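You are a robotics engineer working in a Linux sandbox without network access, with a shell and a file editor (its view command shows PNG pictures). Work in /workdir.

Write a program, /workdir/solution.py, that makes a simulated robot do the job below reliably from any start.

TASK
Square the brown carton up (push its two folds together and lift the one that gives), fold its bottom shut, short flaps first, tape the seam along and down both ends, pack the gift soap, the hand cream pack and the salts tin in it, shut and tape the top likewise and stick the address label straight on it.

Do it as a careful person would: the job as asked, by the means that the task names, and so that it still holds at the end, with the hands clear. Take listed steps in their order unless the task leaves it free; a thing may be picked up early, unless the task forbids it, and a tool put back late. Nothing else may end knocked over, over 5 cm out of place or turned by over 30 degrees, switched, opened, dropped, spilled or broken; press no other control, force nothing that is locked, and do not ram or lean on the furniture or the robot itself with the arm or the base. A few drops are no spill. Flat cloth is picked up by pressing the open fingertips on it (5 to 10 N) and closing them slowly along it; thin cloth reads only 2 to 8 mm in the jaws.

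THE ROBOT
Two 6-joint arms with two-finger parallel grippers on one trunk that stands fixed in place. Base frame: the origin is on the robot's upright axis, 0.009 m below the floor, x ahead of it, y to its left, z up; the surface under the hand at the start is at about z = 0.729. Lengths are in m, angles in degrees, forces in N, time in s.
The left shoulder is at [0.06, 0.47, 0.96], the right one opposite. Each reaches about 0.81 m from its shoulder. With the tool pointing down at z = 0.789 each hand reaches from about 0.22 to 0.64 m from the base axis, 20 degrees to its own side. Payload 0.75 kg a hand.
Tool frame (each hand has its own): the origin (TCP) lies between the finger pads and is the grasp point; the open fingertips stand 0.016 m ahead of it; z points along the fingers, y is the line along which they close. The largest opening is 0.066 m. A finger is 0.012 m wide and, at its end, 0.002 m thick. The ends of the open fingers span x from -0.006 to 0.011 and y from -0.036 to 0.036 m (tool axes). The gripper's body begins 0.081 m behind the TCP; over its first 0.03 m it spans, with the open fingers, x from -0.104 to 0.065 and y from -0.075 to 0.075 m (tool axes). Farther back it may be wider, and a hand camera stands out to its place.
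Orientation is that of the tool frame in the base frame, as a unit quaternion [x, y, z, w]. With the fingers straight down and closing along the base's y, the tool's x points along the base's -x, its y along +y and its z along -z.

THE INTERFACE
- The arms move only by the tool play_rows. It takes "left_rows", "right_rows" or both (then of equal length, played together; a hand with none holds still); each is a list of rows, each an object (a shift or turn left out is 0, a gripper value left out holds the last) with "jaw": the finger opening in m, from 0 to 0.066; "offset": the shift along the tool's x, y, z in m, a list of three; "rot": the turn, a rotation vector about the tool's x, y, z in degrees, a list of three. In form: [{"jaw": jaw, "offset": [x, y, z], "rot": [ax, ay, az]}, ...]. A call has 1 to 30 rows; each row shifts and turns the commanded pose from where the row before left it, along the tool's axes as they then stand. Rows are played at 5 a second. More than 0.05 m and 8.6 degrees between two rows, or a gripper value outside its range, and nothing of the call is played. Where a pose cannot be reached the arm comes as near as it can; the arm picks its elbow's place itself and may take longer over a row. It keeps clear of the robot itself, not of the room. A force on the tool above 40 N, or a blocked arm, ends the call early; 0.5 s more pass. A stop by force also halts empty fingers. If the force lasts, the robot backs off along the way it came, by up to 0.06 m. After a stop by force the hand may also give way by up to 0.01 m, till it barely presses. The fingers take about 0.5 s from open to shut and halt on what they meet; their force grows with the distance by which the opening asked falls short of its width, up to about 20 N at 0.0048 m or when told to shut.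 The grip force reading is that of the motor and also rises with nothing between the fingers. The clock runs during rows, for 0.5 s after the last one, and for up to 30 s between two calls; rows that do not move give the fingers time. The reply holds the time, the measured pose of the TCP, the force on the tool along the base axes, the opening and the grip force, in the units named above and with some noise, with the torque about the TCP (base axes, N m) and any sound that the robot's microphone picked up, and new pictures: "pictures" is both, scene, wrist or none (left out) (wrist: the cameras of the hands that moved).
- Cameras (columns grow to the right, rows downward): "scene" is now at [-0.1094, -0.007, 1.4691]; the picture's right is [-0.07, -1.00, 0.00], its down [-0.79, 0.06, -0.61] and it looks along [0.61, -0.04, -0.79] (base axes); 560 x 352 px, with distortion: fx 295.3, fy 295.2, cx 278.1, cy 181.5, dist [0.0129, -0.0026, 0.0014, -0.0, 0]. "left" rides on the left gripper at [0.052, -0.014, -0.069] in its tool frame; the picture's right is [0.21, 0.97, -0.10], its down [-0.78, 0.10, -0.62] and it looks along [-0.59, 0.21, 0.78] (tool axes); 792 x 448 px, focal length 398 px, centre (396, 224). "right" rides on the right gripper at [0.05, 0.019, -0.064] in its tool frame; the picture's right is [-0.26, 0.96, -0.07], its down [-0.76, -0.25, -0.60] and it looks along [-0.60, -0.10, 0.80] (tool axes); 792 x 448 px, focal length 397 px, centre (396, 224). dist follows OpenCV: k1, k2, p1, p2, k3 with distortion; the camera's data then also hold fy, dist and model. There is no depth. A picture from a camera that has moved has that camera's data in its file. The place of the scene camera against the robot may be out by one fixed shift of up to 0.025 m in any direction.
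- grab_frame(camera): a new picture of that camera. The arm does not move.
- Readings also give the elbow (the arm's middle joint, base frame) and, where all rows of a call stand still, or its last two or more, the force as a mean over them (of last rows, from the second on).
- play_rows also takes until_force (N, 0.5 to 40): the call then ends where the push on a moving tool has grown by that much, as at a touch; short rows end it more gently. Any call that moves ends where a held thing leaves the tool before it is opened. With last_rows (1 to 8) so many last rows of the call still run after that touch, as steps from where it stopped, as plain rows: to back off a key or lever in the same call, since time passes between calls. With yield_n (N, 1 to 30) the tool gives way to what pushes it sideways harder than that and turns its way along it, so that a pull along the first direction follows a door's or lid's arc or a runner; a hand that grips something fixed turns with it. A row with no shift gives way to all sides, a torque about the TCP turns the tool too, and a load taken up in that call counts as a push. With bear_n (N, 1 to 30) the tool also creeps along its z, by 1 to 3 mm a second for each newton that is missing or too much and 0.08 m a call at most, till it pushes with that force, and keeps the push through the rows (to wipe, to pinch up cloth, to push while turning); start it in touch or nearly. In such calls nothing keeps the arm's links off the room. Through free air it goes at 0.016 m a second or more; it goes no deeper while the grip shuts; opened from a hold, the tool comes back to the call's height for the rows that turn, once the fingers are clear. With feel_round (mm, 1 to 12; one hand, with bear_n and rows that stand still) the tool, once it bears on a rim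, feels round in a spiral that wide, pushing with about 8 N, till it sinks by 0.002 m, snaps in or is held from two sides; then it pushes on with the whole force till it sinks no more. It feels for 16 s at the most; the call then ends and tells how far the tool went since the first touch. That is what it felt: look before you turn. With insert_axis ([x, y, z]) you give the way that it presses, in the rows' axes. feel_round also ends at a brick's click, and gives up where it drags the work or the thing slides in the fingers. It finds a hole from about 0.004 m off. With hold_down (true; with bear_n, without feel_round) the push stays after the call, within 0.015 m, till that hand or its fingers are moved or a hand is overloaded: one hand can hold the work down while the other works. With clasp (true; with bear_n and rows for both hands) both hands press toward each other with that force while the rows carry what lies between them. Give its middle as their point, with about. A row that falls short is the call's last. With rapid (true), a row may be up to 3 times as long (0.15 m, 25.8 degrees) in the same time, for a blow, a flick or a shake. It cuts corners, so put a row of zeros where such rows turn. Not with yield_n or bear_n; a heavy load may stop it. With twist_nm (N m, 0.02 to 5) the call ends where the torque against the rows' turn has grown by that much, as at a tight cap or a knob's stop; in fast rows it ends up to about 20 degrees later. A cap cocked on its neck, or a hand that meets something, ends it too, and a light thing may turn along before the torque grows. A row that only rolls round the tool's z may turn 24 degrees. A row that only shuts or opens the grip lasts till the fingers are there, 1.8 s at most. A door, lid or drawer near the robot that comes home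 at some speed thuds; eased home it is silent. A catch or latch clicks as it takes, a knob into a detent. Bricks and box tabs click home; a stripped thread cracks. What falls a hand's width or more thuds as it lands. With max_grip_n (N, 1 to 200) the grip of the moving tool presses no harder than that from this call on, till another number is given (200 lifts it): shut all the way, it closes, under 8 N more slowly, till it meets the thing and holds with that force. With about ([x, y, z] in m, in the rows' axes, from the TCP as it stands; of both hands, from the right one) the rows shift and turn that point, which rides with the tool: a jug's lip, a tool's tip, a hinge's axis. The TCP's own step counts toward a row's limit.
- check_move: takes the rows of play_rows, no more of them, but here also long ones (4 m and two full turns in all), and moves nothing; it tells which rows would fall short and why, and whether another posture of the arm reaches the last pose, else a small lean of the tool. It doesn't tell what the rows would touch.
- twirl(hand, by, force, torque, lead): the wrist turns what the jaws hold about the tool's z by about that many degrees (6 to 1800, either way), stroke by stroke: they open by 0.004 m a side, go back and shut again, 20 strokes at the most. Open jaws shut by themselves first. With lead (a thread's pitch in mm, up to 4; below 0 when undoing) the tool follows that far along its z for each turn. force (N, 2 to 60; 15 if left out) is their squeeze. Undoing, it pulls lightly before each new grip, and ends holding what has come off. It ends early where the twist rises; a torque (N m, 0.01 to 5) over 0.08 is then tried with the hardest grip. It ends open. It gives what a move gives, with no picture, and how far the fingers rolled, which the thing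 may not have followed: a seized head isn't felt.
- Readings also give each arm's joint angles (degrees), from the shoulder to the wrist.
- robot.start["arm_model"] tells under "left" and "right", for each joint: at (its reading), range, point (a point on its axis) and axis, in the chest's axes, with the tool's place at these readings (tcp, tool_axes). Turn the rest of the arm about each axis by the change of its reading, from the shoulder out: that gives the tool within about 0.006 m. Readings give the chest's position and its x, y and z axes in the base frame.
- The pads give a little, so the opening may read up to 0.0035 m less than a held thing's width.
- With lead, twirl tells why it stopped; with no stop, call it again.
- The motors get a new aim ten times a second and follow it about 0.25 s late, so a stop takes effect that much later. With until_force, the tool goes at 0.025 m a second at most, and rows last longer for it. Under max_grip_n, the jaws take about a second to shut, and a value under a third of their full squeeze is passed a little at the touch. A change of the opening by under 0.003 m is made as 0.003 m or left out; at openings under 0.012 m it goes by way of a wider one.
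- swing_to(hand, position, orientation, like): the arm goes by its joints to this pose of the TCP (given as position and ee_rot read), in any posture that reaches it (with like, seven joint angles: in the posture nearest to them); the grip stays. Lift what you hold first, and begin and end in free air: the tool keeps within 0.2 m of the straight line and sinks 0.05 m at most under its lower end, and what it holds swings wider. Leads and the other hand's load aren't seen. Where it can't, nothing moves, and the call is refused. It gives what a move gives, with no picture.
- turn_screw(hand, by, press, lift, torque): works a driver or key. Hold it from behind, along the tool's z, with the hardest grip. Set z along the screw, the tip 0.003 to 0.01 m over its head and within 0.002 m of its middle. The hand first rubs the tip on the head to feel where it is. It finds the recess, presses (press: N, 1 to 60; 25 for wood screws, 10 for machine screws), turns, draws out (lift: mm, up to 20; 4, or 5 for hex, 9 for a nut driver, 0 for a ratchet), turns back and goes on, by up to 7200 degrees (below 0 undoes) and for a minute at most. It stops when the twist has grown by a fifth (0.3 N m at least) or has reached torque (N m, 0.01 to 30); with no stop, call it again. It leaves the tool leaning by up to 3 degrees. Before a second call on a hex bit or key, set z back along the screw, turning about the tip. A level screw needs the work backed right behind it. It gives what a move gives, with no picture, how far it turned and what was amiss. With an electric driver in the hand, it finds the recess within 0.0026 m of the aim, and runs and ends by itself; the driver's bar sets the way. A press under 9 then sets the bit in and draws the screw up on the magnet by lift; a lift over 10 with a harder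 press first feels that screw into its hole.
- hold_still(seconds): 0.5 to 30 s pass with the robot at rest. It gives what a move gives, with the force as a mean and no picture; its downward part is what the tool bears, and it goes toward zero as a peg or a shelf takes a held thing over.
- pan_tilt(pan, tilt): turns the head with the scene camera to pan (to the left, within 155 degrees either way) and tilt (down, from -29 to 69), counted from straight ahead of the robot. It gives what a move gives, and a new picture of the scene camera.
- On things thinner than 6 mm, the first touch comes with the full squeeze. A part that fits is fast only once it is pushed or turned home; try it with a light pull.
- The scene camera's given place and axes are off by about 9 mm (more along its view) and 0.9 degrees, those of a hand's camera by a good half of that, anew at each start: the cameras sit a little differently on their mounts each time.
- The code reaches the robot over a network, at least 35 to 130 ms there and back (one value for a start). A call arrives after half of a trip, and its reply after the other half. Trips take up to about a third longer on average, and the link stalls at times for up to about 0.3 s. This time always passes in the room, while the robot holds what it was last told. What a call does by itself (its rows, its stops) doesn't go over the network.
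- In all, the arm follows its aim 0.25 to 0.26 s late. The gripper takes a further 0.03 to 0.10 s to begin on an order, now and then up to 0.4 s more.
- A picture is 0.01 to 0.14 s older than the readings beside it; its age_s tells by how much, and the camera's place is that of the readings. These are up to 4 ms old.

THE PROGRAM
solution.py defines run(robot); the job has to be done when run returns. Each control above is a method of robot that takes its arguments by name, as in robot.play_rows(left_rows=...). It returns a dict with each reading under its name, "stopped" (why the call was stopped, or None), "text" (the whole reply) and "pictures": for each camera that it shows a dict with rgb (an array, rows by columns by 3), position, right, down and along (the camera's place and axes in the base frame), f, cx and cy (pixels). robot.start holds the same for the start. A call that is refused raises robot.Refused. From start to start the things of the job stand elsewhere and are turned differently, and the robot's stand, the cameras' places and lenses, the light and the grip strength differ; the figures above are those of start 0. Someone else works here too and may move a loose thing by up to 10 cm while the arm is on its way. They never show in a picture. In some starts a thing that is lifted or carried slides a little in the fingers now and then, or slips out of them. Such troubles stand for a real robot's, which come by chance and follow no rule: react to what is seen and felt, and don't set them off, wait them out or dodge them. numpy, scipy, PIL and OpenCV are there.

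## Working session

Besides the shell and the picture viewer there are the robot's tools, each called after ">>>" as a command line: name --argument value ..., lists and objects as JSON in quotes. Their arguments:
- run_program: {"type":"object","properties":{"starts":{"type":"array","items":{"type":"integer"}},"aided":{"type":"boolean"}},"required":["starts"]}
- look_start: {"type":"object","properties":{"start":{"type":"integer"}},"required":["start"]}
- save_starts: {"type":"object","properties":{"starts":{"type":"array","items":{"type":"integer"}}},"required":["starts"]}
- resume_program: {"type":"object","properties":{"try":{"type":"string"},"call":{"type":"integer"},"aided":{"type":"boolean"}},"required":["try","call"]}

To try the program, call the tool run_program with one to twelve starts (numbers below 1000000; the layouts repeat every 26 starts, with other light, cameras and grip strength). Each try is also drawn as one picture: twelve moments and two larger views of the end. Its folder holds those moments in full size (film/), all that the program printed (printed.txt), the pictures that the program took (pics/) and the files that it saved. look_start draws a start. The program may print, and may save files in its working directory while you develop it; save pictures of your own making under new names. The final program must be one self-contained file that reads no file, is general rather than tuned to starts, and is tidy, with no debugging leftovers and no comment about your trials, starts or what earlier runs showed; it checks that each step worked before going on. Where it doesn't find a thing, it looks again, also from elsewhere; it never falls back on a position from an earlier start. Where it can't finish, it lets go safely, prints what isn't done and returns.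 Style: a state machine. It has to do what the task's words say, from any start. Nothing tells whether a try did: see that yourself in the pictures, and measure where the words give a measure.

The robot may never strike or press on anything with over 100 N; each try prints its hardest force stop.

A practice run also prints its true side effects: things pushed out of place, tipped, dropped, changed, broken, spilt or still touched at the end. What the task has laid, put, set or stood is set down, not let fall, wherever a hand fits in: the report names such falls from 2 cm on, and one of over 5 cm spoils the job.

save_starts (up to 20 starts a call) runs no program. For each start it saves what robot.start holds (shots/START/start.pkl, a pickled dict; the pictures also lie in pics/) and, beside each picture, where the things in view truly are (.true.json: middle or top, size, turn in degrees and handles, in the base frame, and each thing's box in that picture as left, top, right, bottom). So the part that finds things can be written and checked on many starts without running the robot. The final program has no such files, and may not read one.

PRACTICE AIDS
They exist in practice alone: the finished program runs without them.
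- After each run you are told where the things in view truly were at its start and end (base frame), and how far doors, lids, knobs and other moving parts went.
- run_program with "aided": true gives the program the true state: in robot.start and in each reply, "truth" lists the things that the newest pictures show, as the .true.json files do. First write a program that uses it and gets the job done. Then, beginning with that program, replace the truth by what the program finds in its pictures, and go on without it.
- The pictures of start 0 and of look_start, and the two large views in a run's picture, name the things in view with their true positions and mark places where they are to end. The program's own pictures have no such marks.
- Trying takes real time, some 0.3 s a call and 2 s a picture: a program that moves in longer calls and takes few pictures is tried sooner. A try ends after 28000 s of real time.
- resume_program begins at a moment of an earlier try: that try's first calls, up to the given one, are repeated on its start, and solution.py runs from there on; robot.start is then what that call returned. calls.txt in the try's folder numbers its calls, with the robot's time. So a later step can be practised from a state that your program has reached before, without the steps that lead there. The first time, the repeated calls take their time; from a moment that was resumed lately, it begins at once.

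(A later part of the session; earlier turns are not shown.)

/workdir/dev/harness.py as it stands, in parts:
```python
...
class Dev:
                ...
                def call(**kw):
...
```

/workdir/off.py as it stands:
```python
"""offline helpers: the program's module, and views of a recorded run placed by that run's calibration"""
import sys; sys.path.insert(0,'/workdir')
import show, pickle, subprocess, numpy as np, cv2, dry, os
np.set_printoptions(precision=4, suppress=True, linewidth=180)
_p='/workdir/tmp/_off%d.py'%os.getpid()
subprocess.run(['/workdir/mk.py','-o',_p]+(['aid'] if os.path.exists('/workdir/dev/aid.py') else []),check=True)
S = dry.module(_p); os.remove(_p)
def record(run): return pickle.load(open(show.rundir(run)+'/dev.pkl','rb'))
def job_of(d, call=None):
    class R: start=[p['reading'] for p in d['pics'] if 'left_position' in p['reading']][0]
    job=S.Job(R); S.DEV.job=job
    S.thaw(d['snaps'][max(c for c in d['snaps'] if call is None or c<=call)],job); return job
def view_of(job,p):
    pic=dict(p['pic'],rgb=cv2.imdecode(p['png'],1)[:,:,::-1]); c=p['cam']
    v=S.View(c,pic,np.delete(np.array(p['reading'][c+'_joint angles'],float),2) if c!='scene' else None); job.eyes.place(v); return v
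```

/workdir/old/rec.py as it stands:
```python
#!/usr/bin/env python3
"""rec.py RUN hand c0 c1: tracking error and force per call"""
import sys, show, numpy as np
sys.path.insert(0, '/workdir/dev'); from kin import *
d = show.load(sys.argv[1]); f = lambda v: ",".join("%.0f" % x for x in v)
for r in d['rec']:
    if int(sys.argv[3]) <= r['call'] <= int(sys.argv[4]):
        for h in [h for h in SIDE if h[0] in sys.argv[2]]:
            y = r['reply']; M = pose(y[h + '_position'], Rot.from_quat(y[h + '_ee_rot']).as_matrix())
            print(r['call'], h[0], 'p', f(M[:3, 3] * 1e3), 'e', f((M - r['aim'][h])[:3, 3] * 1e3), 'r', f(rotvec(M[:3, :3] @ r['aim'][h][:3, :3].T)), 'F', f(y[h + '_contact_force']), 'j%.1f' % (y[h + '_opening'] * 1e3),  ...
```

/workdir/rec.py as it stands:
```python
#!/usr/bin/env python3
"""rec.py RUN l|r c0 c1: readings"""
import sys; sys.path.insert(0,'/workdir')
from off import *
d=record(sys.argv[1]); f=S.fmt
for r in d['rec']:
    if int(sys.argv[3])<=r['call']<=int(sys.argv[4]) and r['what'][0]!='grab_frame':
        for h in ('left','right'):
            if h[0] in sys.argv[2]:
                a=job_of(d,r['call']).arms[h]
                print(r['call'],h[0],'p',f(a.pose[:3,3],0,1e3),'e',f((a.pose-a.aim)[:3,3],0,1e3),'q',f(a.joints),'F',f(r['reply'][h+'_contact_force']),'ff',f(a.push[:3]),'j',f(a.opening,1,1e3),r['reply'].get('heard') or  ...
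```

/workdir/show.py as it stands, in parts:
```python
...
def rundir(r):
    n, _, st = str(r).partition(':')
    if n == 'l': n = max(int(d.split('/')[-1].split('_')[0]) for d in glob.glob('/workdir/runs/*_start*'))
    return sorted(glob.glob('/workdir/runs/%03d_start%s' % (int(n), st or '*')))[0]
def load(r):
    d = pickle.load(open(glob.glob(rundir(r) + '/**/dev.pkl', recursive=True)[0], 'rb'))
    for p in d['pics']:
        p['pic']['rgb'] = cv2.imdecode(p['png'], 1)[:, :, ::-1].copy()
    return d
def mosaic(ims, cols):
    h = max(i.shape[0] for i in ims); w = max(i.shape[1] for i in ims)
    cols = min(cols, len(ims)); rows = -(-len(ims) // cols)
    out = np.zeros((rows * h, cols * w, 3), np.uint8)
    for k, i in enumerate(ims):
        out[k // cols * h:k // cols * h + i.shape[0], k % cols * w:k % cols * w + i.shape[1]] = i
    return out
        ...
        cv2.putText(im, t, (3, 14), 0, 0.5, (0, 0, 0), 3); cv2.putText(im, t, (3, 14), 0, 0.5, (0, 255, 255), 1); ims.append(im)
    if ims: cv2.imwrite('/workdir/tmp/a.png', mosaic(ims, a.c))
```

>>> run_program --starts '[0,3,4,7,11,15,17,20]' --aided true

```text
start 0: the program ran to its end; ended at 375 s after 221 calls; force stops 1, the hardest at 40 N; side effects: parcel gun is still touched; parcel back bottom is still touched; parcel front bottom is still touched; picture: runs/074_start0/film.png
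truly, at the start (base frame, m): brown carton middle [0.458, 0.033, 0.73], turned -91.0 degrees; gift soap middle [0.401, 0.359, 0.749], turned 91.0 degrees; brown carton inside top [0.413, 0.034, 0.807], turned -91.0 degrees; hand cream pack middle [0.465, 0.311, 0.751], turned 53.0 degrees; salts tin middle [0.511, 0.267, 0.757], turned 169.0 degrees; address label middle [0.424, -0.449, 0.812], turned -96.0 degrees; order tray middle [0.467, 0.329, 0.735], turned -131.0 degrees; brown carton back bottom flap middle [0.367, -0.115, 0.74], turned to 0.0 degrees (shut 90.0, open 0.0); brown carton front bottom flap middle [0.369, 0.035, 0.73], turned to 0.0 degrees (shut 90.0, open 0.0); brown carton back wall middle [0.456, -0.117, 0.74], turned to 178.0 degrees (shut 90.0, open 0.0); brown carton left bottom flap middle [0.374, 0.07, 0.737], turned to 0.0 degrees (shut 90.0, open 0.0); brown carton left wall middle [0.459, 0.068, 0.737], turned to 2.0 degrees (shut 90.0, open 0.0); brown carton back top flap middle [0.544, -0.118, 0.74], turned to 0.0 degrees (shut 90.0, open 0.0); brown carton front top flap middle [0.547, 0.032, 0.73], turned to 0.0 degrees (shut 90.0, open 0.0); brown carton left top flap middle [0.544, 0.067, 0.737], turned to 0.0 degrees (shut 90.0, open 0.0); carton leaflet middle [0.759, 0.266, 0.861], turned -96.0 degrees
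truly, at the end (base frame, m): brown carton middle [0.434, 0.057, 0.855], turned 155.0 degrees; gift soap middle [0.401, 0.359, 0.749], turned 91.0 degrees; brown carton inside top [0.402, -0.013, 0.9], turned 155.0 degrees; hand cream pack middle [0.465, 0.311, 0.751], turned 53.0 degrees; salts tin middle [0.511, 0.267, 0.757], turned 169.0 degrees; address label middle [0.424, -0.449, 0.812], turned -96.0 degrees; brown carton right bottom flap middle [0.331, 0.018, 0.901], turned to 92.1 degrees (shut 90.0, open 0.0); red tape gun middle [0.449, -0.298, 0.766], turned -10.0 degrees; brown carton right wall middle [0.297, 0.035, 0.855], turned to 87.4 degrees (shut 90.0, open 0.0); brown carton back bottom flap middle [0.38, -0.046, 0.906], turned to 89.6 degrees (shut 90.0, open 0.0); brown carton front bottom flap middle [0.418, 0.022, 0.906], turned to 89.1 degrees (shut 90.0, open 0.0); tape board middle [0.426, -0.379, 0.733], turned -96.0 degrees; brown carton back wall middle [0.364, -0.08, 0.855], turned to 92.6 degrees (shut 90.0, open 0.0); label feeder middle [0.45, -0.452, 0.774], turned -96.0 degrees; brown carton left bottom flap middle [0.466, -0.041, 0.902], turned to 90.3 degrees (shut 90.0, open 0.0); brown carton right top flap middle [0.297, 0.035, 0.77], turned to 0.0 degrees (shut 90.0, open 0.0)
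truly, parts that move: brown carton back bottom flap turns from 90 (shut) to 0 (open) degrees: 0 at the start, -6.1 to 90.4 on the way, 89.6 at the end; brown carton front bottom flap turns from 90 (shut) to 0 (open) degrees: 0 at the start, 0 to 90.3 on the way, 89.1 at the end; brown carton back wall turns from 90 (shut) to 0 (open) degrees: 178 at the start, 45 to 178 on the way, 92.6 at the end; brown carton left bottom flap turns from 90 (shut) to 0 (open) degrees: 0 at the start, 0 to 145.6 on the way, 90.3 at the end; brown carton left wall turns from 90 (shut) to 0 (open) degrees: 2 at the start, 2 to 135 on the way, 87.4 at the end; brown carton back top flap turns from 90 (shut) to 0 (open) degrees: 0 at the start, -1.8 to 2.4 on the way, 0.7 at the end; brown carton front top flap turns from 90 (shut) to 0 (open) degrees: 0 at the start, 0 to 1.8 on the way, 1.6 at the end; brown carton left top flap turns from 90 (shut) to 0 (open) degrees: 0 at the start, 0 to 1.5 on the way, 1.3 at the end
ERR

start 3: the program ran to its end; ended at 931 s after 642 calls; force stops 0; side effects: parcel label is still touched; picture: runs/074_start3/film.png
truly, at the start (base frame, m): brown carton middle [0.4, 0.085, 0.726], turned -79.0 degrees; gift soap middle [0.499, 0.449, 0.744], turned -167.0 degrees; brown carton inside top [0.357, 0.077, 0.803], turned -79.0 degrees; hand cream pack middle [0.502, 0.371, 0.746], turned -11.0 degrees; salts tin middle [0.494, 0.311, 0.751], turned 159.0 degrees; address label middle [0.438, -0.412, 0.808], turned -84.0 degrees; brown carton back bottom flap middle [0.341, -0.079, 0.735], turned to 0.0 degrees (shut 90.0, open 0.0); brown carton back wall middle [0.429, -0.062, 0.735], turned to 178.0 degrees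 (shut 90.0, open 0.0); brown carton front bottom flap middle [0.313, 0.068, 0.726], turned to 0.0 degrees (shut 90.0, open 0.0); brown carton left bottom flap middle [0.31, 0.104, 0.733], turned to 0.0 degrees (shut 90.0, open 0.0); brown carton left wall middle [0.394, 0.12, 0.733], turned to 2.0 degrees (shut 90.0, open 0.0); brown carton back top flap middle [0.516, -0.045, 0.735], turned to 0.0 degrees (shut 90.0, open 0.0); brown carton front top flap middle [0.488, 0.102, 0.726], turned to 0.0 degrees (shut 90.0, open 0.0); brown carton left top flap middle [0.477, 0.136, 0.733], turned to 0.0 degrees (shut 90.0, open 0.0); order tray middle [0.502, 0.373, 0.73], turned 172.0 degrees; red tape gun middle [0.416, -0.268, 0.761], turned 6.0 degrees
truly, at the end (base frame, m): brown carton middle [0.415, 0.054, 0.777], turned -26.0 degrees; address label middle [0.374, -0.046, 0.831], turned -115.0 degrees; brown carton back top flap middle [0.371, -0.053, 0.827], turned to 90.2 degrees (shut 90.0, open 0.0); brown carton front top flap middle [0.399, 0.019, 0.828], turned to 89.5 degrees (shut 90.0, open 0.0); brown carton left top flap middle [0.319, 0.017, 0.824], turned to 89.9 degrees (shut 90.0, open 0.0); brown carton back wall middle [0.354, -0.087, 0.777], turned to 92.6 degrees (shut 90.0, open 0.0); brown carton right wall middle [0.485, -0.066, 0.777], turned to 87.4 degrees (shut 90.0, open 0.0); brown carton left wall middle [0.284, 0.032, 0.777], turned to 87.4 degrees (shut 90.0, open 0.0); red tape gun middle [0.421, -0.272, 0.761], turned 6.0 degrees; tape board middle [0.426, -0.343, 0.728], turned -84.0 degrees; label feeder middle [0.464, -0.409, 0.77], turned -84.0 degrees; cedar block middle [0.794, 0.093, 0.736], turned 43.0 degrees; order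 tray middle [0.502, 0.373, 0.73], turned 172.0 degrees; teal t-shirt middle [0.822, -0.095, 0.757], its own corners (two of the hem, then the upper outer ends) [[0.899, -0.086, 0.726], [0.839, -0.103, 0.726], [0.799, -0.004, 0.725], [0.885, -0.165, 0.725]], the middle of its top edge [0.743, -0.058, 0.731], 20% lying open
truly, parts that move: brown carton back bottom flap turns from 90 (shut) to 0 (open) degrees: 0 at the start, -2.8 to 90.3 on the way, 90 at the end; brown carton back wall turns from 90 (shut) to 0 (open) degrees: 178 at the start, 45 to 178 on the way, 92.6 at the end; brown carton front bottom flap turns from 90 (shut) to 0 (open) degrees: 0 at the start, 0 to 90.3 on the way, 90 at the end; brown carton left bottom flap turns from 90 (shut) to 0 (open) degrees: 0 at the start, 0 to 144 on the way, 89.8 at the end; brown carton left wall turns from 90 (shut) to 0 (open) degrees: 2 at the start, 2 to 135 on the way, 87.4 at the end; brown carton back top flap turns from 90 (shut) to 0 (open) degrees: 0 at the start, -6.4 to 90.3 on the way, 90.2 at the end; brown carton front top flap turns from 90 (shut) to 0 (open) degrees: 0 at the start, -0.3 to 89.6 on the way, 89.5 at the end; brown carton left top flap turns from 90 (shut) to 0 (open) degrees: 0 at the start, -0.1 to 126 on the way, 89.9 at the end
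ERR

start 4: the program ran to its end; ended at 204 s after 134 calls; force stops 0; side effects: parcel board was pushed out of place; picture: runs/074_start4/film.png
truly, at the start (base frame, m): brown carton middle [0.431, 0.143, 0.718], turned -101.0 degrees; gift soap middle [0.48, 0.373, 0.737], turned -151.0 degrees; brown carton inside top [0.387, 0.152, 0.795], turned -101.0 degrees; hand cream pack middle [0.434, 0.428, 0.739], turned -137.0 degrees; salts tin middle [0.391, 0.481, 0.744], turned -116.0 degrees; address label middle [0.482, -0.368, 0.8], turned -93.0 degrees; brown carton back bottom flap middle [0.316, 0.012, 0.728], turned to 0.0 degrees (shut 90.0, open 0.0); brown carton back wall middle [0.404, -0.004, 0.728], turned to 178.0 degrees (shut 90.0, open 0.0); brown carton back top flap middle [0.491, -0.02, 0.728], turned to 0.0 degrees (shut 90.0, open 0.0); brown carton front bottom flap middle [0.344, 0.16, 0.718], turned to 0.0 degrees (shut 90.0, open 0.0); red tape gun middle [0.482, -0.222, 0.754], turned -3.0 degrees; brown carton left bottom flap middle [0.354, 0.193, 0.725], turned to 0.0 degrees (shut 90.0, open 0.0); brown carton left wall middle [0.438, 0.178, 0.725], turned to 2.0 degrees (shut 90.0, open 0.0); brown carton front top flap middle [0.518, 0.127, 0.718], turned to 0.0 degrees (shut 90.0, open 0.0); order tray middle [0.44, 0.438, 0.723], turned 38.0 degrees; brown carton left top flap middle [0.521, 0.162, 0.725], turned to 0.0 degrees (shut 90.0, open 0.0)
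truly, at the end (base frame, m): brown carton middle [0.41, 0.024, 0.72], turned -92.0 degrees; gift soap middle [0.48, 0.373, 0.737], turned -151.0 degrees; brown carton inside top [0.366, 0.027, 0.796], turned -92.0 degrees; hand cream pack middle [0.434, 0.428, 0.739], turned -137.0 degrees; salts tin middle [0.391, 0.481, 0.744], turned -116.0 degrees; address label middle [0.491, -0.441, 0.8], turned -93.0 degrees; brown carton back bottom flap middle [0.316, -0.122, 0.73], turned to 0.0 degrees (shut 90.0, open 0.0); brown carton back wall middle [0.405, -0.125, 0.73], turned to 178.0 degrees (shut 90.0, open 0.0); brown carton front bottom flap middle [0.321, 0.027, 0.72], turned to 0.0 degrees (shut 90.0, open 0.0); brown carton back top flap middle [0.494, -0.128, 0.729], turned to 1.1 degrees (shut 90.0, open 0.0); brown carton left bottom flap middle [0.326, 0.062, 0.726], turned to 0.0 degrees (shut 90.0, open 0.0); brown carton left wall middle [0.411, 0.06, 0.726], turned to 2.0 degrees (shut 90.0, open 0.0); red tape gun middle [0.491, -0.295, 0.754], turned -3.0 degrees; brown carton front top flap middle [0.499, 0.021, 0.72], turned to 0.9 degrees (shut 90.0, open 0.0); tape board middle [0.489, -0.371, 0.721], turned -93.0 degrees; brown carton left top flap middle [0.496, 0.057, 0.726], turned to -0.5 degrees (shut 90.0, open 0.0)
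truly, parts that move: brown carton back bottom flap turns from 90 (shut) to 0 (open) degrees: 0 at the start, 0 to 0 on the way, 0 at the end; brown carton back wall turns from 90 (shut) to 0 (open) degrees: 178 at the start, 178 to 178 on the way, 178 at the end; brown carton back top flap turns from 90 (shut) to 0 (open) degrees: 0 at the start, -1.2 to 1.1 on the way, 1.1 at the end; brown carton front bottom flap turns from 90 (shut) to 0 (open) degrees: 0 at the start, 0 to 0 on the way, 0 at the end; brown carton left bottom flap turns from 90 (shut) to 0 (open) degrees: 0 at the start, 0 to 0 on the way, 0 at the end; brown carton left wall turns from 90 (shut) to 0 (open) degrees: 2 at the start, 2 to 2 on the way, 2 at the end; brown carton front top flap turns from 90 (shut) to 0 (open) degrees: 0 at the start, 0 to 1.6 on the way, 0.9 at the end; brown carton left top flap turns from 90 (shut) to 0 (open) degrees: 0 at the start, -1 to 0.4 on the way, -0.5 at the end
ERR

start 7: the program ran to its end; ended at 1016 s after 686 calls; force stops 0; side effects: none; picture: runs/074_start7/film.png
truly, at the start (base frame, m): brown carton middle [0.464, 0.043, 0.718], turned -86.0 degrees; gift soap middle [0.418, 0.239, 0.737], turned -161.0 degrees; brown carton inside top [0.42, 0.04, 0.795], turned -86.0 degrees; hand cream pack middle [0.37, 0.306, 0.738], turned -147.0 degrees; salts tin middle [0.331, 0.403, 0.743], turned -54.0 degrees; address label middle [0.542, -0.44, 0.8], turned -86.0 degrees; brown carton back bottom flap middle [0.386, -0.113, 0.728], turned to 0.0 degrees (shut 90.0, open 0.0); brown carton back wall middle [0.474, -0.107, 0.728], turned to 178.0 degrees (shut 90.0, open 0.0); brown carton front bottom flap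 middle [0.376, 0.037, 0.718], turned to 0.0 degrees (shut 90.0, open 0.0); brown carton left bottom flap middle [0.377, 0.072, 0.725], turned to 0.0 degrees (shut 90.0, open 0.0); order tray middle [0.38, 0.322, 0.723], turned 22.0 degrees; brown carton left wall middle [0.462, 0.078, 0.725], turned to 2.0 degrees (shut 90.0, open 0.0); brown carton back top flap middle [0.563, -0.101, 0.728], turned to 0.0 degrees (shut 90.0, open 0.0); brown carton front top flap middle [0.553, 0.048, 0.718], turned to 0.0 degrees (shut 90.0, open 0.0); red tape gun middle [0.524, -0.295, 0.754], turned 4.0 degrees; brown carton left top flap middle [0.547, 0.083, 0.725], turned to 0.0 degrees (shut 90.0, open 0.0)
truly, at the end (base frame, m): brown carton middle [0.408, 0.059, 0.769], turned -25.0 degrees; address label middle [0.368, -0.044, 0.822], turned -114.0 degrees; brown carton left top flap middle [0.312, 0.021, 0.816], turned to 89.9 degrees (shut 90.0, open 0.0); order tray middle [0.38, 0.322, 0.723], turned 22.0 degrees; brown carton front top flap middle [0.392, 0.025, 0.82], turned to 90.2 degrees (shut 90.0, open 0.0); brown carton back top flap middle [0.365, -0.048, 0.82], turned to 90.2 degrees (shut 90.0, open 0.0); brown carton left wall middle [0.277, 0.036, 0.769], turned to 87.5 degrees (shut 90.0, open 0.0); brown carton back wall middle [0.349, -0.082, 0.769], turned to 92.5 degrees (shut 90.0, open 0.0); brown carton right top flap middle [0.444, -0.044, 0.816], turned to 89.9 degrees (shut 90.0, open 0.0); red tape gun middle [0.525, -0.286, 0.754], turned 6.0 degrees; tape board middle [0.531, -0.37, 0.721], turned -86.0 degrees; brown carton right wall middle [0.48, -0.059, 0.769], turned to 87.5 degrees (shut 90.0, open 0.0); label feeder middle [0.568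, -0.438, 0.762], turned -86.0 degrees
truly, parts that move: brown carton back bottom flap turns from 90 (shut) to 0 (open) degrees: 0 at the start, -4.7 to 90.3 on the way, 90.2 at the end; brown carton back wall turns from 90 (shut) to 0 (open) degrees: 178 at the start, 45 to 178 on the way, 92.5 at the end; brown carton front bottom flap turns from 90 (shut) to 0 (open) degrees: 0 at the start, 0 to 90.3 on the way, 90 at the end; brown carton left bottom flap turns from 90 (shut) to 0 (open) degrees: 0 at the start, 0 to 147.5 on the way, 89.9 at the end; brown carton left wall turns from 90 (shut) to 0 (open) degrees: 2 at the start, 2 to 135 on the way, 87.5 at the end; brown carton back top flap turns from 90 (shut) to 0 (open) degrees: 0 at the start, -2.2 to 90.3 on the way, 90.2 at the end; brown carton front top flap turns from 90 (shut) to 0 (open) degrees: 0 at the start, 0 to 90.3 on the way, 90.2 at the end; brown carton left top flap turns from 90 (shut) to 0 (open) degrees: 0 at the start, -1.5 to 128.8 on the way, 89.9 at the end

start 11: the program ran to its end; ended at 205 s after 135 calls; force stops 0; side effects: none; picture: runs/074_start11/film.png
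truly, at the start (base frame, m): gift soap middle [0.418, 0.353, 0.739], turned -169.0 degrees; brown carton inside top [0.347, 0.136, 0.795], turned -108.0 degrees; hand cream pack middle [0.406, 0.417, 0.739], turned -176.0 degrees; salts tin middle [0.41, 0.491, 0.744], turned 168.0 degrees; address label middle [0.492, -0.392, 0.8], turned -80.0 degrees; brown carton back bottom flap middle [0.258, 0.008, 0.728], turned to 0.0 degrees (shut 90.0, open 0.0); brown carton back wall middle [0.342, -0.021, 0.728], turned to 178.0 degrees (shut 90.0, open 0.0); brown carton back top flap middle [0.426, -0.049, 0.728], turned to 0.0 degrees (shut 90.0, open 0.0); brown carton front bottom flap middle [0.305, 0.15, 0.719], turned to 0.0 degrees (shut 90.0, open 0.0); brown carton left bottom flap middle [0.32, 0.182, 0.725], turned to 0.0 degrees (shut 90.0, open 0.0); brown carton left wall middle [0.401, 0.155, 0.725], turned to 2.0 degrees (shut 90.0, open 0.0); order tray middle [0.425, 0.398, 0.723], turned 5.0 degrees; brown carton front top flap middle [0.474, 0.094, 0.719], turned to 0.0 degrees (shut 90.0, open 0.0); brown carton left top flap middle [0.481, 0.128, 0.725], turned to 0.0 degrees (shut 90.0, open 0.0); carton leaflet middle [0.702, 0.411, 0.85], turned -86.0 degrees; red tape gun middle [0.459, -0.251, 0.754], turned 10.0 degrees
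truly, at the end (base frame, m): brown carton middle [0.351, -0.033, 0.719], turned -105.0 degrees; gift soap middle [0.418, 0.353, 0.739], turned -169.0 degrees; brown carton inside top [0.308, -0.021, 0.795], turned -105.0 degrees; hand cream pack middle [0.406, 0.417, 0.739], turned -176.0 degrees; salts tin middle [0.41, 0.491, 0.744], turned 168.0 degrees; address label middle [0.492, -0.392, 0.8], turned -80.0 degrees; brown carton back bottom flap middle [0.266, -0.008, 0.872], turned to 0.0 degrees (shut 90.0, open 0.0); brown carton back wall middle [0.352, -0.031, 0.872], turned to 89.4 degrees (shut 90.0, open 0.0); brown carton left bottom flap middle [0.299, 0.098, 0.796], turned to 0.0 degrees (shut 90.0, open 0.0); brown carton right bottom flap middle [0.24, -0.118, 0.796], turned to -0.0 degrees (shut 90.0, open 0.0); brown carton front bottom flap middle [0.266, -0.01, 0.719], turned to 0.0 degrees (shut 90.0, open 0.0); brown carton left wall middle [0.381, 0.076, 0.796], turned to 90.6 degrees (shut 90.0, open 0.0); brown carton right wall middle [0.322, -0.14, 0.796], turned to 90.6 degrees (shut 90.0, open 0.0); brown carton back top flap middle [0.438, -0.054, 0.872], turned to 0.0 degrees (shut 90.0, open 0.0); brown carton left top flap middle [0.462, 0.053, 0.796], turned to 1.4 degrees (shut 90.0, open 0.0); brown carton right top flap middle [0.404, -0.162, 0.796], turned to -0.0 degrees (shut 90.0, open 0.0)
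truly, parts that move: brown carton back bottom flap turns from 90 (shut) to 0 (open) degrees: 0 at the start, 0 to 0 on the way, 0 at the end; brown carton back wall turns from 90 (shut) to 0 (open) degrees: 178 at the start, 46.3 to 178 on the way, 89.4 at the end; brown carton back top flap turns from 90 (shut) to 0 (open) degrees: 0 at the start, 0 to 0 on the way, 0 at the end; brown carton front bottom flap turns from 90 (shut) to 0 (open) degrees: 0 at the start, 0 to 0 on the way, 0 at the end; brown carton left bottom flap turns from 90 (shut) to 0 (open) degrees: 0 at the start, 0 to 0 on the way, 0 at the end; brown carton left wall turns from 90 (shut) to 0 (open) degrees: 2 at the start, 2 to 133.7 on the way, 90.6 at the end; brown carton front top flap turns from 90 (shut) to 0 (open) degrees: 0 at the start, 0 to 0.2 on the way, 0.2 at the end; brown carton left top flap turns from 90 (shut) to 0 (open) degrees: 0 at the start, 0 to 2.1 on the way, 1.4 at the end
ERR

start 15: the program ran to its end; ended at 953 s after 634 calls; force stops 0; side effects: parcel label is still touched; picture: runs/074_start15/film.png
truly, at the start (base frame, m): brown carton middle [0.483, 0.067, 0.73], turned -94.0 degrees; gift soap middle [0.403, 0.439, 0.748], turned -168.0 degrees; brown carton inside top [0.438, 0.07, 0.807], turned -94.0 degrees; hand cream pack middle [0.458, 0.381, 0.751], turned 23.0 degrees; salts tin middle [0.491, 0.307, 0.755], turned 43.0 degrees; address label middle [0.509, -0.408, 0.812], turned -95.0 degrees; order tray middle [0.451, 0.369, 0.734], turned -153.0 degrees; brown carton left bottom flap middle [0.4, 0.108, 0.737], turned to 0.0 degrees (shut 90.0, open 0.0); brown carton left wall middle [0.485, 0.102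, 0.737], turned to 2.0 degrees (shut 90.0, open 0.0); brown carton front bottom flap middle [0.394, 0.073, 0.73], turned to 0.0 degrees (shut 90.0, open 0.0); brown carton back bottom flap middle [0.384, -0.077, 0.74], turned to 0.0 degrees (shut 90.0, open 0.0); brown carton left top flap middle [0.57, 0.096, 0.737], turned to 0.0 degrees (shut 90.0, open 0.0); brown carton back wall middle [0.472, -0.083, 0.74], turned to 178.0 degrees (shut 90.0, open 0.0); brown carton front top flap middle [0.571, 0.061, 0.73], turned to 0.0 degrees (shut 90.0, open 0.0); carton leaflet middle [0.76, 0.364, 0.861], turned -89.0 degrees; brown carton back top flap middle [0.561, -0.089, 0.74], turned to 0.0 degrees (shut 90.0, open 0.0)
truly, at the end (base frame, m): brown carton middle [0.41, 0.055, 0.781], turned -23.0 degrees; hand cream pack middle [0.435, 0.421, 0.752], turned 21.0 degrees; address label middle [0.368, -0.048, 0.834], turned -113.0 degrees; brown carton back top flap middle [0.37, -0.053, 0.832], turned to 90.2 degrees (shut 90.0, open 0.0); brown carton front top flap middle [0.395, 0.02, 0.832], turned to 90.3 degrees (shut 90.0, open 0.0); brown carton left top flap middle [0.315, 0.014, 0.828], turned to 89.9 degrees (shut 90.0, open 0.0); brown carton back wall middle [0.355, -0.088, 0.781], turned to 92.5 degrees (shut 90.0, open 0.0); brown carton right wall middle [0.485, -0.06, 0.781], turned to 87.5 degrees (shut 90.0, open 0.0); brown carton left wall middle [0.279, 0.027, 0.781], turned to 87.5 degrees (shut 90.0, open 0.0); red tape gun middle [0.514, -0.262, 0.766], turned -5.0 degrees; tape board middle [0.511, -0.338, 0.733], turned -95.0 degrees; label feeder middle [0.535, -0.411, 0.774], turned -95.0 degrees; order tray middle [0.451, 0.369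, 0.734], turned -153.0 degrees
truly, parts that move: brown carton left bottom flap turns from 90 (shut) to 0 (open) degrees: 0 at the start, 0 to 146.6 on the way, 89.7 at the end; brown carton left wall turns from 90 (shut) to 0 (open) degrees: 2 at the start, 2 to 135 on the way, 87.5 at the end; brown carton front bottom flap turns from 90 (shut) to 0 (open) degrees: 0 at the start, 0 to 90.3 on the way, 90.1 at the end; brown carton back bottom flap turns from 90 (shut) to 0 (open) degrees: 0 at the start, -4.5 to 90.3 on the way, 90.2 at the end; brown carton left top flap turns from 90 (shut) to 0 (open) degrees: 0 at the start, -3 to 126.8 on the way, 89.9 at the end; brown carton back wall turns from 90 (shut) to 0 (open) degrees: 178 at the start, 45 to 178 on the way, 92.5 at the end; brown carton front top flap turns from 90 (shut) to 0 (open) degrees: 0 at the start, 0 to 90.3 on the way, 90.3 at the end; brown carton back top flap turns from 90 (shut) to 0 (open) degrees: 0 at the start, -0.8 to 90.3 on the way, 90.2 at the end
ERR

start 17: the program ran to its end; ended at 205 s after 135 calls; force stops 0; side effects: none; picture: runs/074_start17/film.png
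truly, at the start (base frame, m): brown carton middle [0.394, 0.109, 0.719], turned -108.0 degrees; gift soap middle [0.443, 0.329, 0.737], turned 29.0 degrees; brown carton inside top [0.351, 0.123, 0.796], turned -108.0 degrees; hand cream pack middle [0.361, 0.372, 0.74], turned -129.0 degrees; salts tin middle [0.319, 0.411, 0.743], turned -9.0 degrees; address label middle [0.469, -0.399, 0.801], turned -87.0 degrees; brown carton back bottom flap middle [0.264, -0.007, 0.728], turned to 0.0 degrees (shut 90.0, open 0.0); brown carton back wall middle [0.349, -0.034, 0.728], turned to 178.0 degrees (shut 90.0, open 0.0); order tray middle [0.389, 0.38, 0.723], turned 55.0 degrees; brown carton back top flap middle [0.433, -0.06, 0.728], turned to 0.0 degrees (shut 90.0, open 0.0); brown carton front bottom flap middle [0.309, 0.136, 0.719], turned to 0.0 degrees (shut 90.0, open 0.0); brown carton left bottom flap middle [0.324, 0.168, 0.726], turned to 0.0 degrees (shut 90.0, open 0.0); brown carton left wall middle [0.405, 0.143, 0.726], turned to 2.0 degrees (shut 90.0, open 0.0); brown carton front top flap middle [0.479, 0.083, 0.719], turned to 0.0 degrees (shut 90.0, open 0.0); brown carton left top flap middle [0.486, 0.117, 0.726], turned to 0.0 degrees (shut 90.0, open 0.0); red tape gun middle [0.455, -0.255, 0.754], turned 3.0 degrees
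truly, at the end (base frame, m): brown carton middle [0.347, -0.043, 0.719], turned -108.0 degrees; gift soap middle [0.443, 0.329, 0.737], turned 29.0 degrees; brown carton inside top [0.304, -0.029, 0.796], turned -108.0 degrees; hand cream pack middle [0.361, 0.372, 0.74], turned -129.0 degrees; salts tin middle [0.319, 0.411, 0.743], turned -9.0 degrees; address label middle [0.469, -0.399, 0.801], turned -87.0 degrees; brown carton back bottom flap middle [0.264, -0.01, 0.873], turned to 0.0 degrees (shut 90.0, open 0.0); brown carton back wall middle [0.349, -0.037, 0.873], turned to 87.6 degrees (shut 90.0, open 0.0); brown carton left bottom flap middle [0.301, 0.093, 0.796], turned to 0.0 degrees (shut 90.0, open 0.0); brown carton right bottom flap middle [0.233, -0.12, 0.796], turned to -0.0 degrees (shut 90.0, open 0.0); brown carton front bottom flap middle [0.262, -0.016, 0.719], turned to 0.1 degrees (shut 90.0, open 0.0); brown carton left wall middle [0.382, 0.067, 0.796], turned to 92.4 degrees (shut 90.0, open 0.0); brown carton right wall middle [0.313, -0.146, 0.796], turned to 92.4 degrees (shut 90.0, open 0.0); brown carton back top flap middle [0.433, -0.064, 0.873], turned to 0.0 degrees (shut 90.0, open 0.0); brown carton left top flap middle [0.462, 0.04, 0.796], turned to 1.3 degrees (shut 90.0, open 0.0); brown carton right top flap middle [0.394, -0.172, 0.796], turned to -0.0 degrees (shut 90.0, open 0.0)
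truly, parts that move: brown carton back bottom flap turns from 90 (shut) to 0 (open) degrees: 0 at the start, 0 to 0 on the way, 0 at the end; brown carton back wall turns from 90 (shut) to 0 (open) degrees: 178 at the start, 45 to 178 on the way, 87.6 at the end; brown carton back top flap turns from 90 (shut) to 0 (open) degrees: 0 at the start, 0 to 0 on the way, 0 at the end; brown carton front bottom flap turns from 90 (shut) to 0 (open) degrees: 0 at the start, 0 to 0.1 on the way, 0.1 at the end; brown carton left bottom flap turns from 90 (shut) to 0 (open) degrees: 0 at the start, 0 to 0 on the way, 0 at the end; brown carton left wall turns from 90 (shut) to 0 (open) degrees: 2 at the start, 2 to 135 on the way, 92.4 at the end; brown carton front top flap turns from 90 (shut) to 0 (open) degrees: 0 at the start, 0 to 0.2 on the way, 0.2 at the end; brown carton left top flap turns from 90 (shut) to 0 (open) degrees: 0 at the start, 0 to 3 on the way, 1.3 at the end
ERR

start 20: the program ran to its end; ended at 1095 s after 702 calls; force stops 0; side effects: none; picture: runs/074_start20/film.png
truly, at the start (base frame, m): brown carton middle [0.414, 0.068, 0.715], turned -76.0 degrees; gift soap middle [0.548, 0.294, 0.734], turned -82.0 degrees; brown carton inside top [0.371, 0.057, 0.792], turned -76.0 degrees; hand cream pack middle [0.461, 0.318, 0.734], turned -78.0 degrees; salts tin middle [0.387, 0.282, 0.74], turned -113.0 degrees; address label middle [0.481, -0.449, 0.796], turned -87.0 degrees; brown carton left wall middle [0.406, 0.102, 0.721], turned to 2.0 degrees (shut 90.0, open 0.0); brown carton back bottom flap middle [0.363, -0.099, 0.724], turned to 0.0 degrees (shut 90.0, open 0.0); brown carton left bottom flap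 middle [0.323, 0.082, 0.721], turned to 0.0 degrees (shut 90.0, open 0.0); brown carton front bottom flap middle [0.328, 0.047, 0.715], turned to 0.0 degrees (shut 90.0, open 0.0); order tray middle [0.463, 0.302, 0.719], turned 93.0 degrees; brown carton left top flap middle [0.488, 0.122, 0.721], turned to 0.0 degrees (shut 90.0, open 0.0); brown carton back wall middle [0.449, -0.078, 0.724], turned to 178.0 degrees (shut 90.0, open 0.0); brown carton front top flap middle [0.5, 0.089, 0.715], turned to 0.0 degrees (shut 90.0, open 0.0); brown carton back top flap middle [0.536, -0.057, 0.724], turned to 0.0 degrees (shut 90.0, open 0.0); red tape gun middle [0.467, -0.304, 0.75], turned 3.0 degrees
truly, at the end (base frame, m): brown carton middle [0.366, 0.077, 0.766], turned -21.0 degrees; gift soap middle [0.544, 0.295, 0.734], turned -82.0 degrees; address label middle [0.331, -0.028, 0.819], turned -112.0 degrees; brown carton front top flap middle [0.352, 0.042, 0.816], turned to 90.2 degrees (shut 90.0, open 0.0); brown carton left top flap middle [0.273, 0.033, 0.812], turned to 89.9 degrees (shut 90.0, open 0.0); red tape gun middle [0.471, -0.303, 0.75], turned 5.0 degrees; brown carton back top flap middle [0.33, -0.032, 0.816], turned to 90.2 degrees (shut 90.0, open 0.0); brown carton back wall middle [0.316, -0.068, 0.765], turned to 92.6 degrees (shut 90.0, open 0.0); order tray middle [0.462, 0.302, 0.719], turned 93.0 degrees; brown carton left wall middle [0.237, 0.045, 0.766], turned to 87.4 degrees (shut 90.0, open 0.0); tape board middle [0.472, -0.38, 0.717], turned -87.0 degrees; brown carton right top flap middle [0.409, -0.024, 0.812], turned to 89.9 degrees (shut 90.0, open 0.0); label feeder middle [0.507, -0.448, 0.759], turned -87.0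 degrees; brown carton front bottom flap middle [0.352, 0.042, 0.715], turned to 90.0 degrees (shut 90.0, open 0.0); brown carton right wall middle [0.445, -0.036, 0.766], turned to 87.4 degrees (shut 90.0, open 0.0); brown carton back bottom flap middle [0.33, -0.032, 0.715], turned to 90.0 degrees (shut 90.0, open 0.0)
truly, parts that move: brown carton left wall turns from 90 (shut) to 0 (open) degrees: 2 at the start, 2 to 135 on the way, 87.4 at the end; brown carton back bottom flap turns from 90 (shut) to 0 (open) degrees: 0 at the start, -4.6 to 90.3 on the way, 90 at the end; brown carton left bottom flap turns from 90 (shut) to 0 (open) degrees: 0 at the start, 0 to 144.2 on the way, 89.9 at the end; brown carton front bottom flap turns from 90 (shut) to 0 (open) degrees: 0 at the start, -0.1 to 90.3 on the way, 90 at the end; brown carton left top flap turns from 90 (shut) to 0 (open) degrees: 0 at the start, -1.5 to 129.5 on the way, 89.9 at the end; brown carton back wall turns from 90 (shut) to 0 (open) degrees: 178 at the start, 45 to 178 on the way, 92.6 at the end; brown carton front top flap turns from 90 (shut) to 0 (open) degrees: 0 at the start, 0 to 90.3 on the way, 90.2 at the end; brown carton back top flap turns from 90 (shut) to 0 (open) degrees: 0 at the start, -1.1 to 90.3 on the way, 90.2 at the end
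```

```bash
cd /workdir; for s in 0 3 4 7 11 15 17 20; do echo "-- $s"; ./lg 74:$s 220 'TROUBLE|STOP|REFUS|thud'; ./lg 74:$s 100 '==' | tail -1; done
```

```text
-- 0
221 STOPPED stopped in row 12 (right hand): the force on the tool passed its limit at 40 N (the readings are from after the stop); the commanded pose is now the measured one
221 TROUBLE take_gun:911 move:315 play:300 Trouble('stopped in row 12 (right hand): the force on the tool passed its limit at 40 N (the readings are from after the stop); the commanded pose is now the measured one')
214 == take_gun t=360
-- 3
642 TROUBLE lay_label:1114 move:315 play:300 Trouble('right hand out of reach, approached as far as the arm can')
622 == lay_label t=897
-- 4
134 TROUBLE stand_up:778 glide:325 play:300 Trouble('right hand out of reach, approached as far as the arm can')
129 == stand_up t=191
-- 7
616 == lay_label t=909
-- 11
135 TROUBLE stand_up:779 move:315 play:300 Trouble('right hand out of reach, approached as far as the arm can')
129 == stand_up t=189
-- 15
634 TROUBLE lay_label:1114 move:315 play:300 Trouble('right hand out of reach, approached as far as the arm can')
614 == lay_label t=918
-- 17
135 TROUBLE stand_up:779 move:315 play:300 Trouble('right hand out of reach, approached as far as the arm can')
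129 == stand_up t=189
-- 20
633 == lay_label t=987
```

```bash
cd /workdir && for s in 4 11 0; do echo "-- $s"; ./lg 74:$s 110 | awk '$1>66 && $1<122' | grep -v "==" | head -16; done; ./lg 74:0 140 | tail -8 | head -6;  ./rec.py 74:0 r 215 221 | cut -c1-150
```

```text
-- 4
71 seen 417,70,724 y79 t0 a2
71 shift [0. 0. 0.] 79.4364 0.0090 0.0090
81 seen 418,71,724 y80 t0 a2
81 shift [0. 0. 0.] 79.8326 0.0090 0.0090
91 seen 419,71,724 y80 t0 a2
91 shift [0. 0. 0.] 80.1246 0.0090 0.0090
95 seen 419,71,724 y80 t0 a2
100 settle l p 459,230,745 e -0.7,0.1,0.0 r 0,0,0 F -8,4,3 j66.0
100 settle r p 391,-90,754 e -0.2,-0.1,0.5 r 0,-0,0 F -2,-2,3 j66.0
103 a2 419,72,723 y80 t0 a2 span 369
105 a8 398,28,723 y85 t0 a2 span 299
107 a17 397,28,723 y85 t0 a2 span 310
109 a26 398,28,724 y85 t0 a2 span 318
111 a36 400,29,725 y84 t1 a2 span 328
113 a46 403,30,729 y84 t3 a2 span 336
115 a60 414,17,728 y85 t3 a2 span 336
-- 11
71 seen 366,50,724 y71 t0 a2
71 shift [0.01 0.   0.  ] 71.3955 0.0082 0.0078
82 seen 380,48,724 y74 t0 a2
82 shift [0. 0. 0.] 73.7319 0.0090 0.0090
92 seen 380,47,724 y74 t0 a2
92 shift [0. 0. 0.] 74.2005 0.0090 0.0090
96 seen 380,47,724 y74 t0 a2
100 settle l p 437,201,744 e -0.4,0.7,-0.3 r -0,-0,-0 F -11,6,5 j66.1
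100 settle r p 336,-111,751 e -0.5,-0.8,-0.3 r 0,-0,0 F 3,2,4 j66.1
103 a2 381,48,724 y74 t0 a2 span 369
105 a8 381,47,728 y73 t0 a6 span 368
107 a17 380,48,741 y74 t0 a16 span 375
109 a26 378,45,753 y74 t0 a25 span 371
111 a36 377,39,765 y74 t0 a36 span 363
113 a46 374,31,775 y74 t0 a46 span 352
115 a60 371,19,788 y74 t1 a62 span 331
-- 0
71 seen 457,-42,736 y89 t0 a2
71 shift [-0.03   0.025  0.   ] 88.9183 0.0059 -0.0319
81 seen 444,-35,736 y88 t0 a2
81 shift [-0.02   0.015  0.   ] 87.8716 0.0070 -0.0157
91 seen 429,-27,736 y87 t0 a2
91 shift [0.    0.005 0.   ] 87.2461 0.0083 0.0046
95 seen 428,-27,736 y87 t0 a2
100 settle l p 449,134,757 e -0.7,-1.3,-0.3 r -0,0,0 F 3,-2,-3 j66.0
100 settle r p 417,-190,762 e -3.2,0.0,-1.4 r -0,0,-0 F -6,-2,4 j65.7
103 a2 430,-24,735 y87 t0 a2 span 369
105 a8 429,-26,740 y87 t0 a6 span 369
107 a17 428,-25,753 y87 t0 a16 span 376
109 a26 428,-28,764 y88 t0 a25 span 372
111 a36 429,-36,777 y88 t1 a36 span 363
113 a46 428,-42,787 y88 t0 a47 span 351
115 a60 427,-54,799 y87 t1 a61 span 332
212 left on 398,-11,856 y-25 t0 a93 FLNR 90,90,92,90
212  l p 326,23,927 e 4.4,2.2,2.5 r -0,-1,1 F 0,3,13 j54.6
212  r p 370,-66,909 e 2.3,-0.4,1.7 r 0,-0,-0 F -1,-3,3 j66.0
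214 right off 398,-11,856 y-25 t0 a93 FLNR 90,90,92,90
214 == take_gun t=360
218 seen 398,-11,857 y-25 t0 a93 FLNR 90,90,92,90
215 r p 313,-285,1051 e 0,1,2 q 27,-12,106,14,82,-52 F 2,2,-7 ff 0,0,0 j 65.7  
219 r p 395,-318,912 e 1,-0,1 q 38,-4,135,-59,31,-89 F -0,1,4 ff 0,0,0 j 65.7  
221 r p 412,-312,794 e 17,9,33 q 38,21,138,-119,31,-19 F 0,1,-4 ff 0,0,0 j 66.0  
```

```bash
cd /workdir && for s in 15 20 3; do echo "-- $s"; ./lg 74:$s 110 '(gift|hand |salts) +(shut|up|left)'; done; ./rec.py 74:11 r 72 78 | cut -c1-120
```

```text
-- 15
345 salts shut hand 9,9,30 box -11,320 foot 4 tilt 0 j49.6
347 salts up hand 9,7,30 box -15,321 foot 89 tilt 1 j49.6
363 salts left hand 99,-28,190 box -82,-42 foot 7 tilt 0 j65.5
377 gift  shut hand 15,-3,8 box -115,413 foot 4 tilt 0 j54.6
379 gift  up hand 16,-3,7 box -116,414 foot 94 tilt 1 j54.6
393 gift  left hand 111,6,168 box 29,-14 foot 3 tilt 4 j65.5
407 hand  shut hand 12,-49,14 box -78,406 foot 4 tilt 90 j0.0
409 hand  up hand 51,-46,93 box -78,406 foot 4 tilt 90 j0.0
422 hand  left hand 459,149,10 box -78,406 foot 4 tilt 90 j65.5
-- 20
359 salts shut hand 8,3,21 box -100,255 foot 5 tilt 0 j51.6
361 salts up hand 7,4,21 box -102,255 foot 91 tilt 1 j51.6
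378 salts left hand 102,-28,182 box -76,-36 foot 7 tilt 0 j63.6
393 gift  shut hand 19,6,14 box 61,333 foot 5 tilt 22 j57.4
395 gift  up hand 60,2,85 box 51,329 foot 5 tilt 0 j25.6
409 gift  left hand 352,211,29 box 51,329 foot 5 tilt 0 j66.0
426 hand  shut hand 18,5,16 box -36,316 foot 5 tilt 0 j33.0
428 hand  up hand 17,6,16 box -39,317 foot 91 tilt 1 j33.0
442 hand  left hand 99,-1,174 box -23,-15 foot 4 tilt 4 j66.0
-- 3
353 salts shut hand 7,-0,24 box -26,325 foot 5 tilt 0 j55.0
355 salts up hand 7,-0,23 box -29,325 foot 89 tilt 1 j55.0
368 salts left hand 98,-35,181 box -77,-41 foot 8 tilt 0 j65.9
382 gift  shut hand 15,1,11 box -77,451 foot 5 tilt 0 j53.1
384 gift  up hand 15,1,10 box -79,451 foot 88 tilt 1 j53.1
399 gift  left hand 93,20,179 box 47,-27 foot 8 tilt 0 j65.0
415 hand  shut hand 12,-2,18 box -61,385 foot 5 tilt 0 j34.2
417 hand  up hand 11,-1,19 box -62,386 foot 90 tilt 0 j34.2
430 hand  left hand 66,0,160 box -7,-35 foot 4 tilt 55 j65.9
72 r p 367,41,837 e -1,-0,4 q 59,52,50,1,70,74 F -11,-18,2 ff 0,0,0 j 66.1  
73 r p 364,48,828 e -0,-0,4 q 60,54,47,0,70,78 F -12,-18,1 ff 0,0,0 j 66.1  
74 r p 366,50,751 e 1,1,6 q 60,62,47,0,63,78 F -12,-19,7 ff 0,0,0 j 66.1  
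75 r p 367,51,750 e 2,2,6 q 60,63,47,0,63,78 F 4,8,11 ff 0,0,-6 j 66.1  
76 r p 369,53,751 e -7,5,7 q 59,62,48,2,61,62 F -10,-10,6 ff 2,0,-6 j 65.9  
77 r p 376,49,751 e 0,1,7 q 58,62,48,3,61,61 F 10,16,7 ff 0,0,-4 j 66.1  
78 r p 374,46,819 e -1,-2,-6 q 58,56,46,2,70,62 F 2,2,-8 ff 0,0,0 j 66.1  
```

```bash
cd /workdir && cat > mos.py <<'E'
"""mos.py [-c cols] [-s scale] run:start/call[/x0,y0,x1,y1] ...: pictures by call number from several runs -> tmp/a.png"""
import show, sys, cv2, argparse, pickle, functools
ap = argparse.ArgumentParser(); ap.add_argument('w', nargs='+'); ap.add_argument('-c', type=int, default=3); ap.add_argument('-s', type=float, default=0.6); a = ap.parse_args()
load = functools.lru_cache(None)(lambda r: pickle.load(open(show.rundir(r) + '/dev.pkl', 'rb')))
ims = []
for w in a.w:
    r, calls, *crop = w.split('/')
    for c in calls.split(','):
        if c.startswith('f'):
            import glob; im = cv2.imread(sorted(glob.glob(show.rundir(r) + '/film/*.png'))[int(c[1:])]); p = dict(cam='f', tag='')
        else:
            p = min(load(r)['pics'], key=lambda p: abs(p['call'] - int(c))); im = cv2.imdecode(p['png'], 1); c = str(p['call'])
            if p['cam'] != 'scene' and p['pic']['down'][2] > 0: im = im[::-1, ::-1]
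        if crop or p['cam'] == 'scene':
            x0, y0, x1, y1 = map(int, (crop or ['160,90,424,239'])[0].split(',')); im = im[y0:y1, x0:x1]
        f = 792 * a.s / im.shape[1]; im = cv2.resize(im, None, fx=f, fy=f, interpolation=cv2.INTER_AREA if f < 1 else cv2.INTER_CUBIC)
        t = '%s/%s %s %s' % (r, c, p['cam'][0], p['tag']); cv2.putText(im, t, (3, 14), 0, 0.5, (0, 0, 0), 3); cv2.putText(im, t, (3, 14), 0, 0.5, (0, 255, 255), 1); ims.append(im)
cv2.imwrite('/workdir/tmp/a.png', show.mosaic(ims, a.c))
E
ls runs/074_start0/film; ./py mos.py 74:4/103,105 74:0/220,f-1,f-2 74:15/398,400,404 74:20/386,390,393,395
```

```text
00_0s.png
01_30s.png
02_92s.png
03_125s.png
04_161s.png
05_170s.png
06_225s.png
07_266s.png
08_306s.png
09_327s.png
10_358s.png
11_375s.png
```

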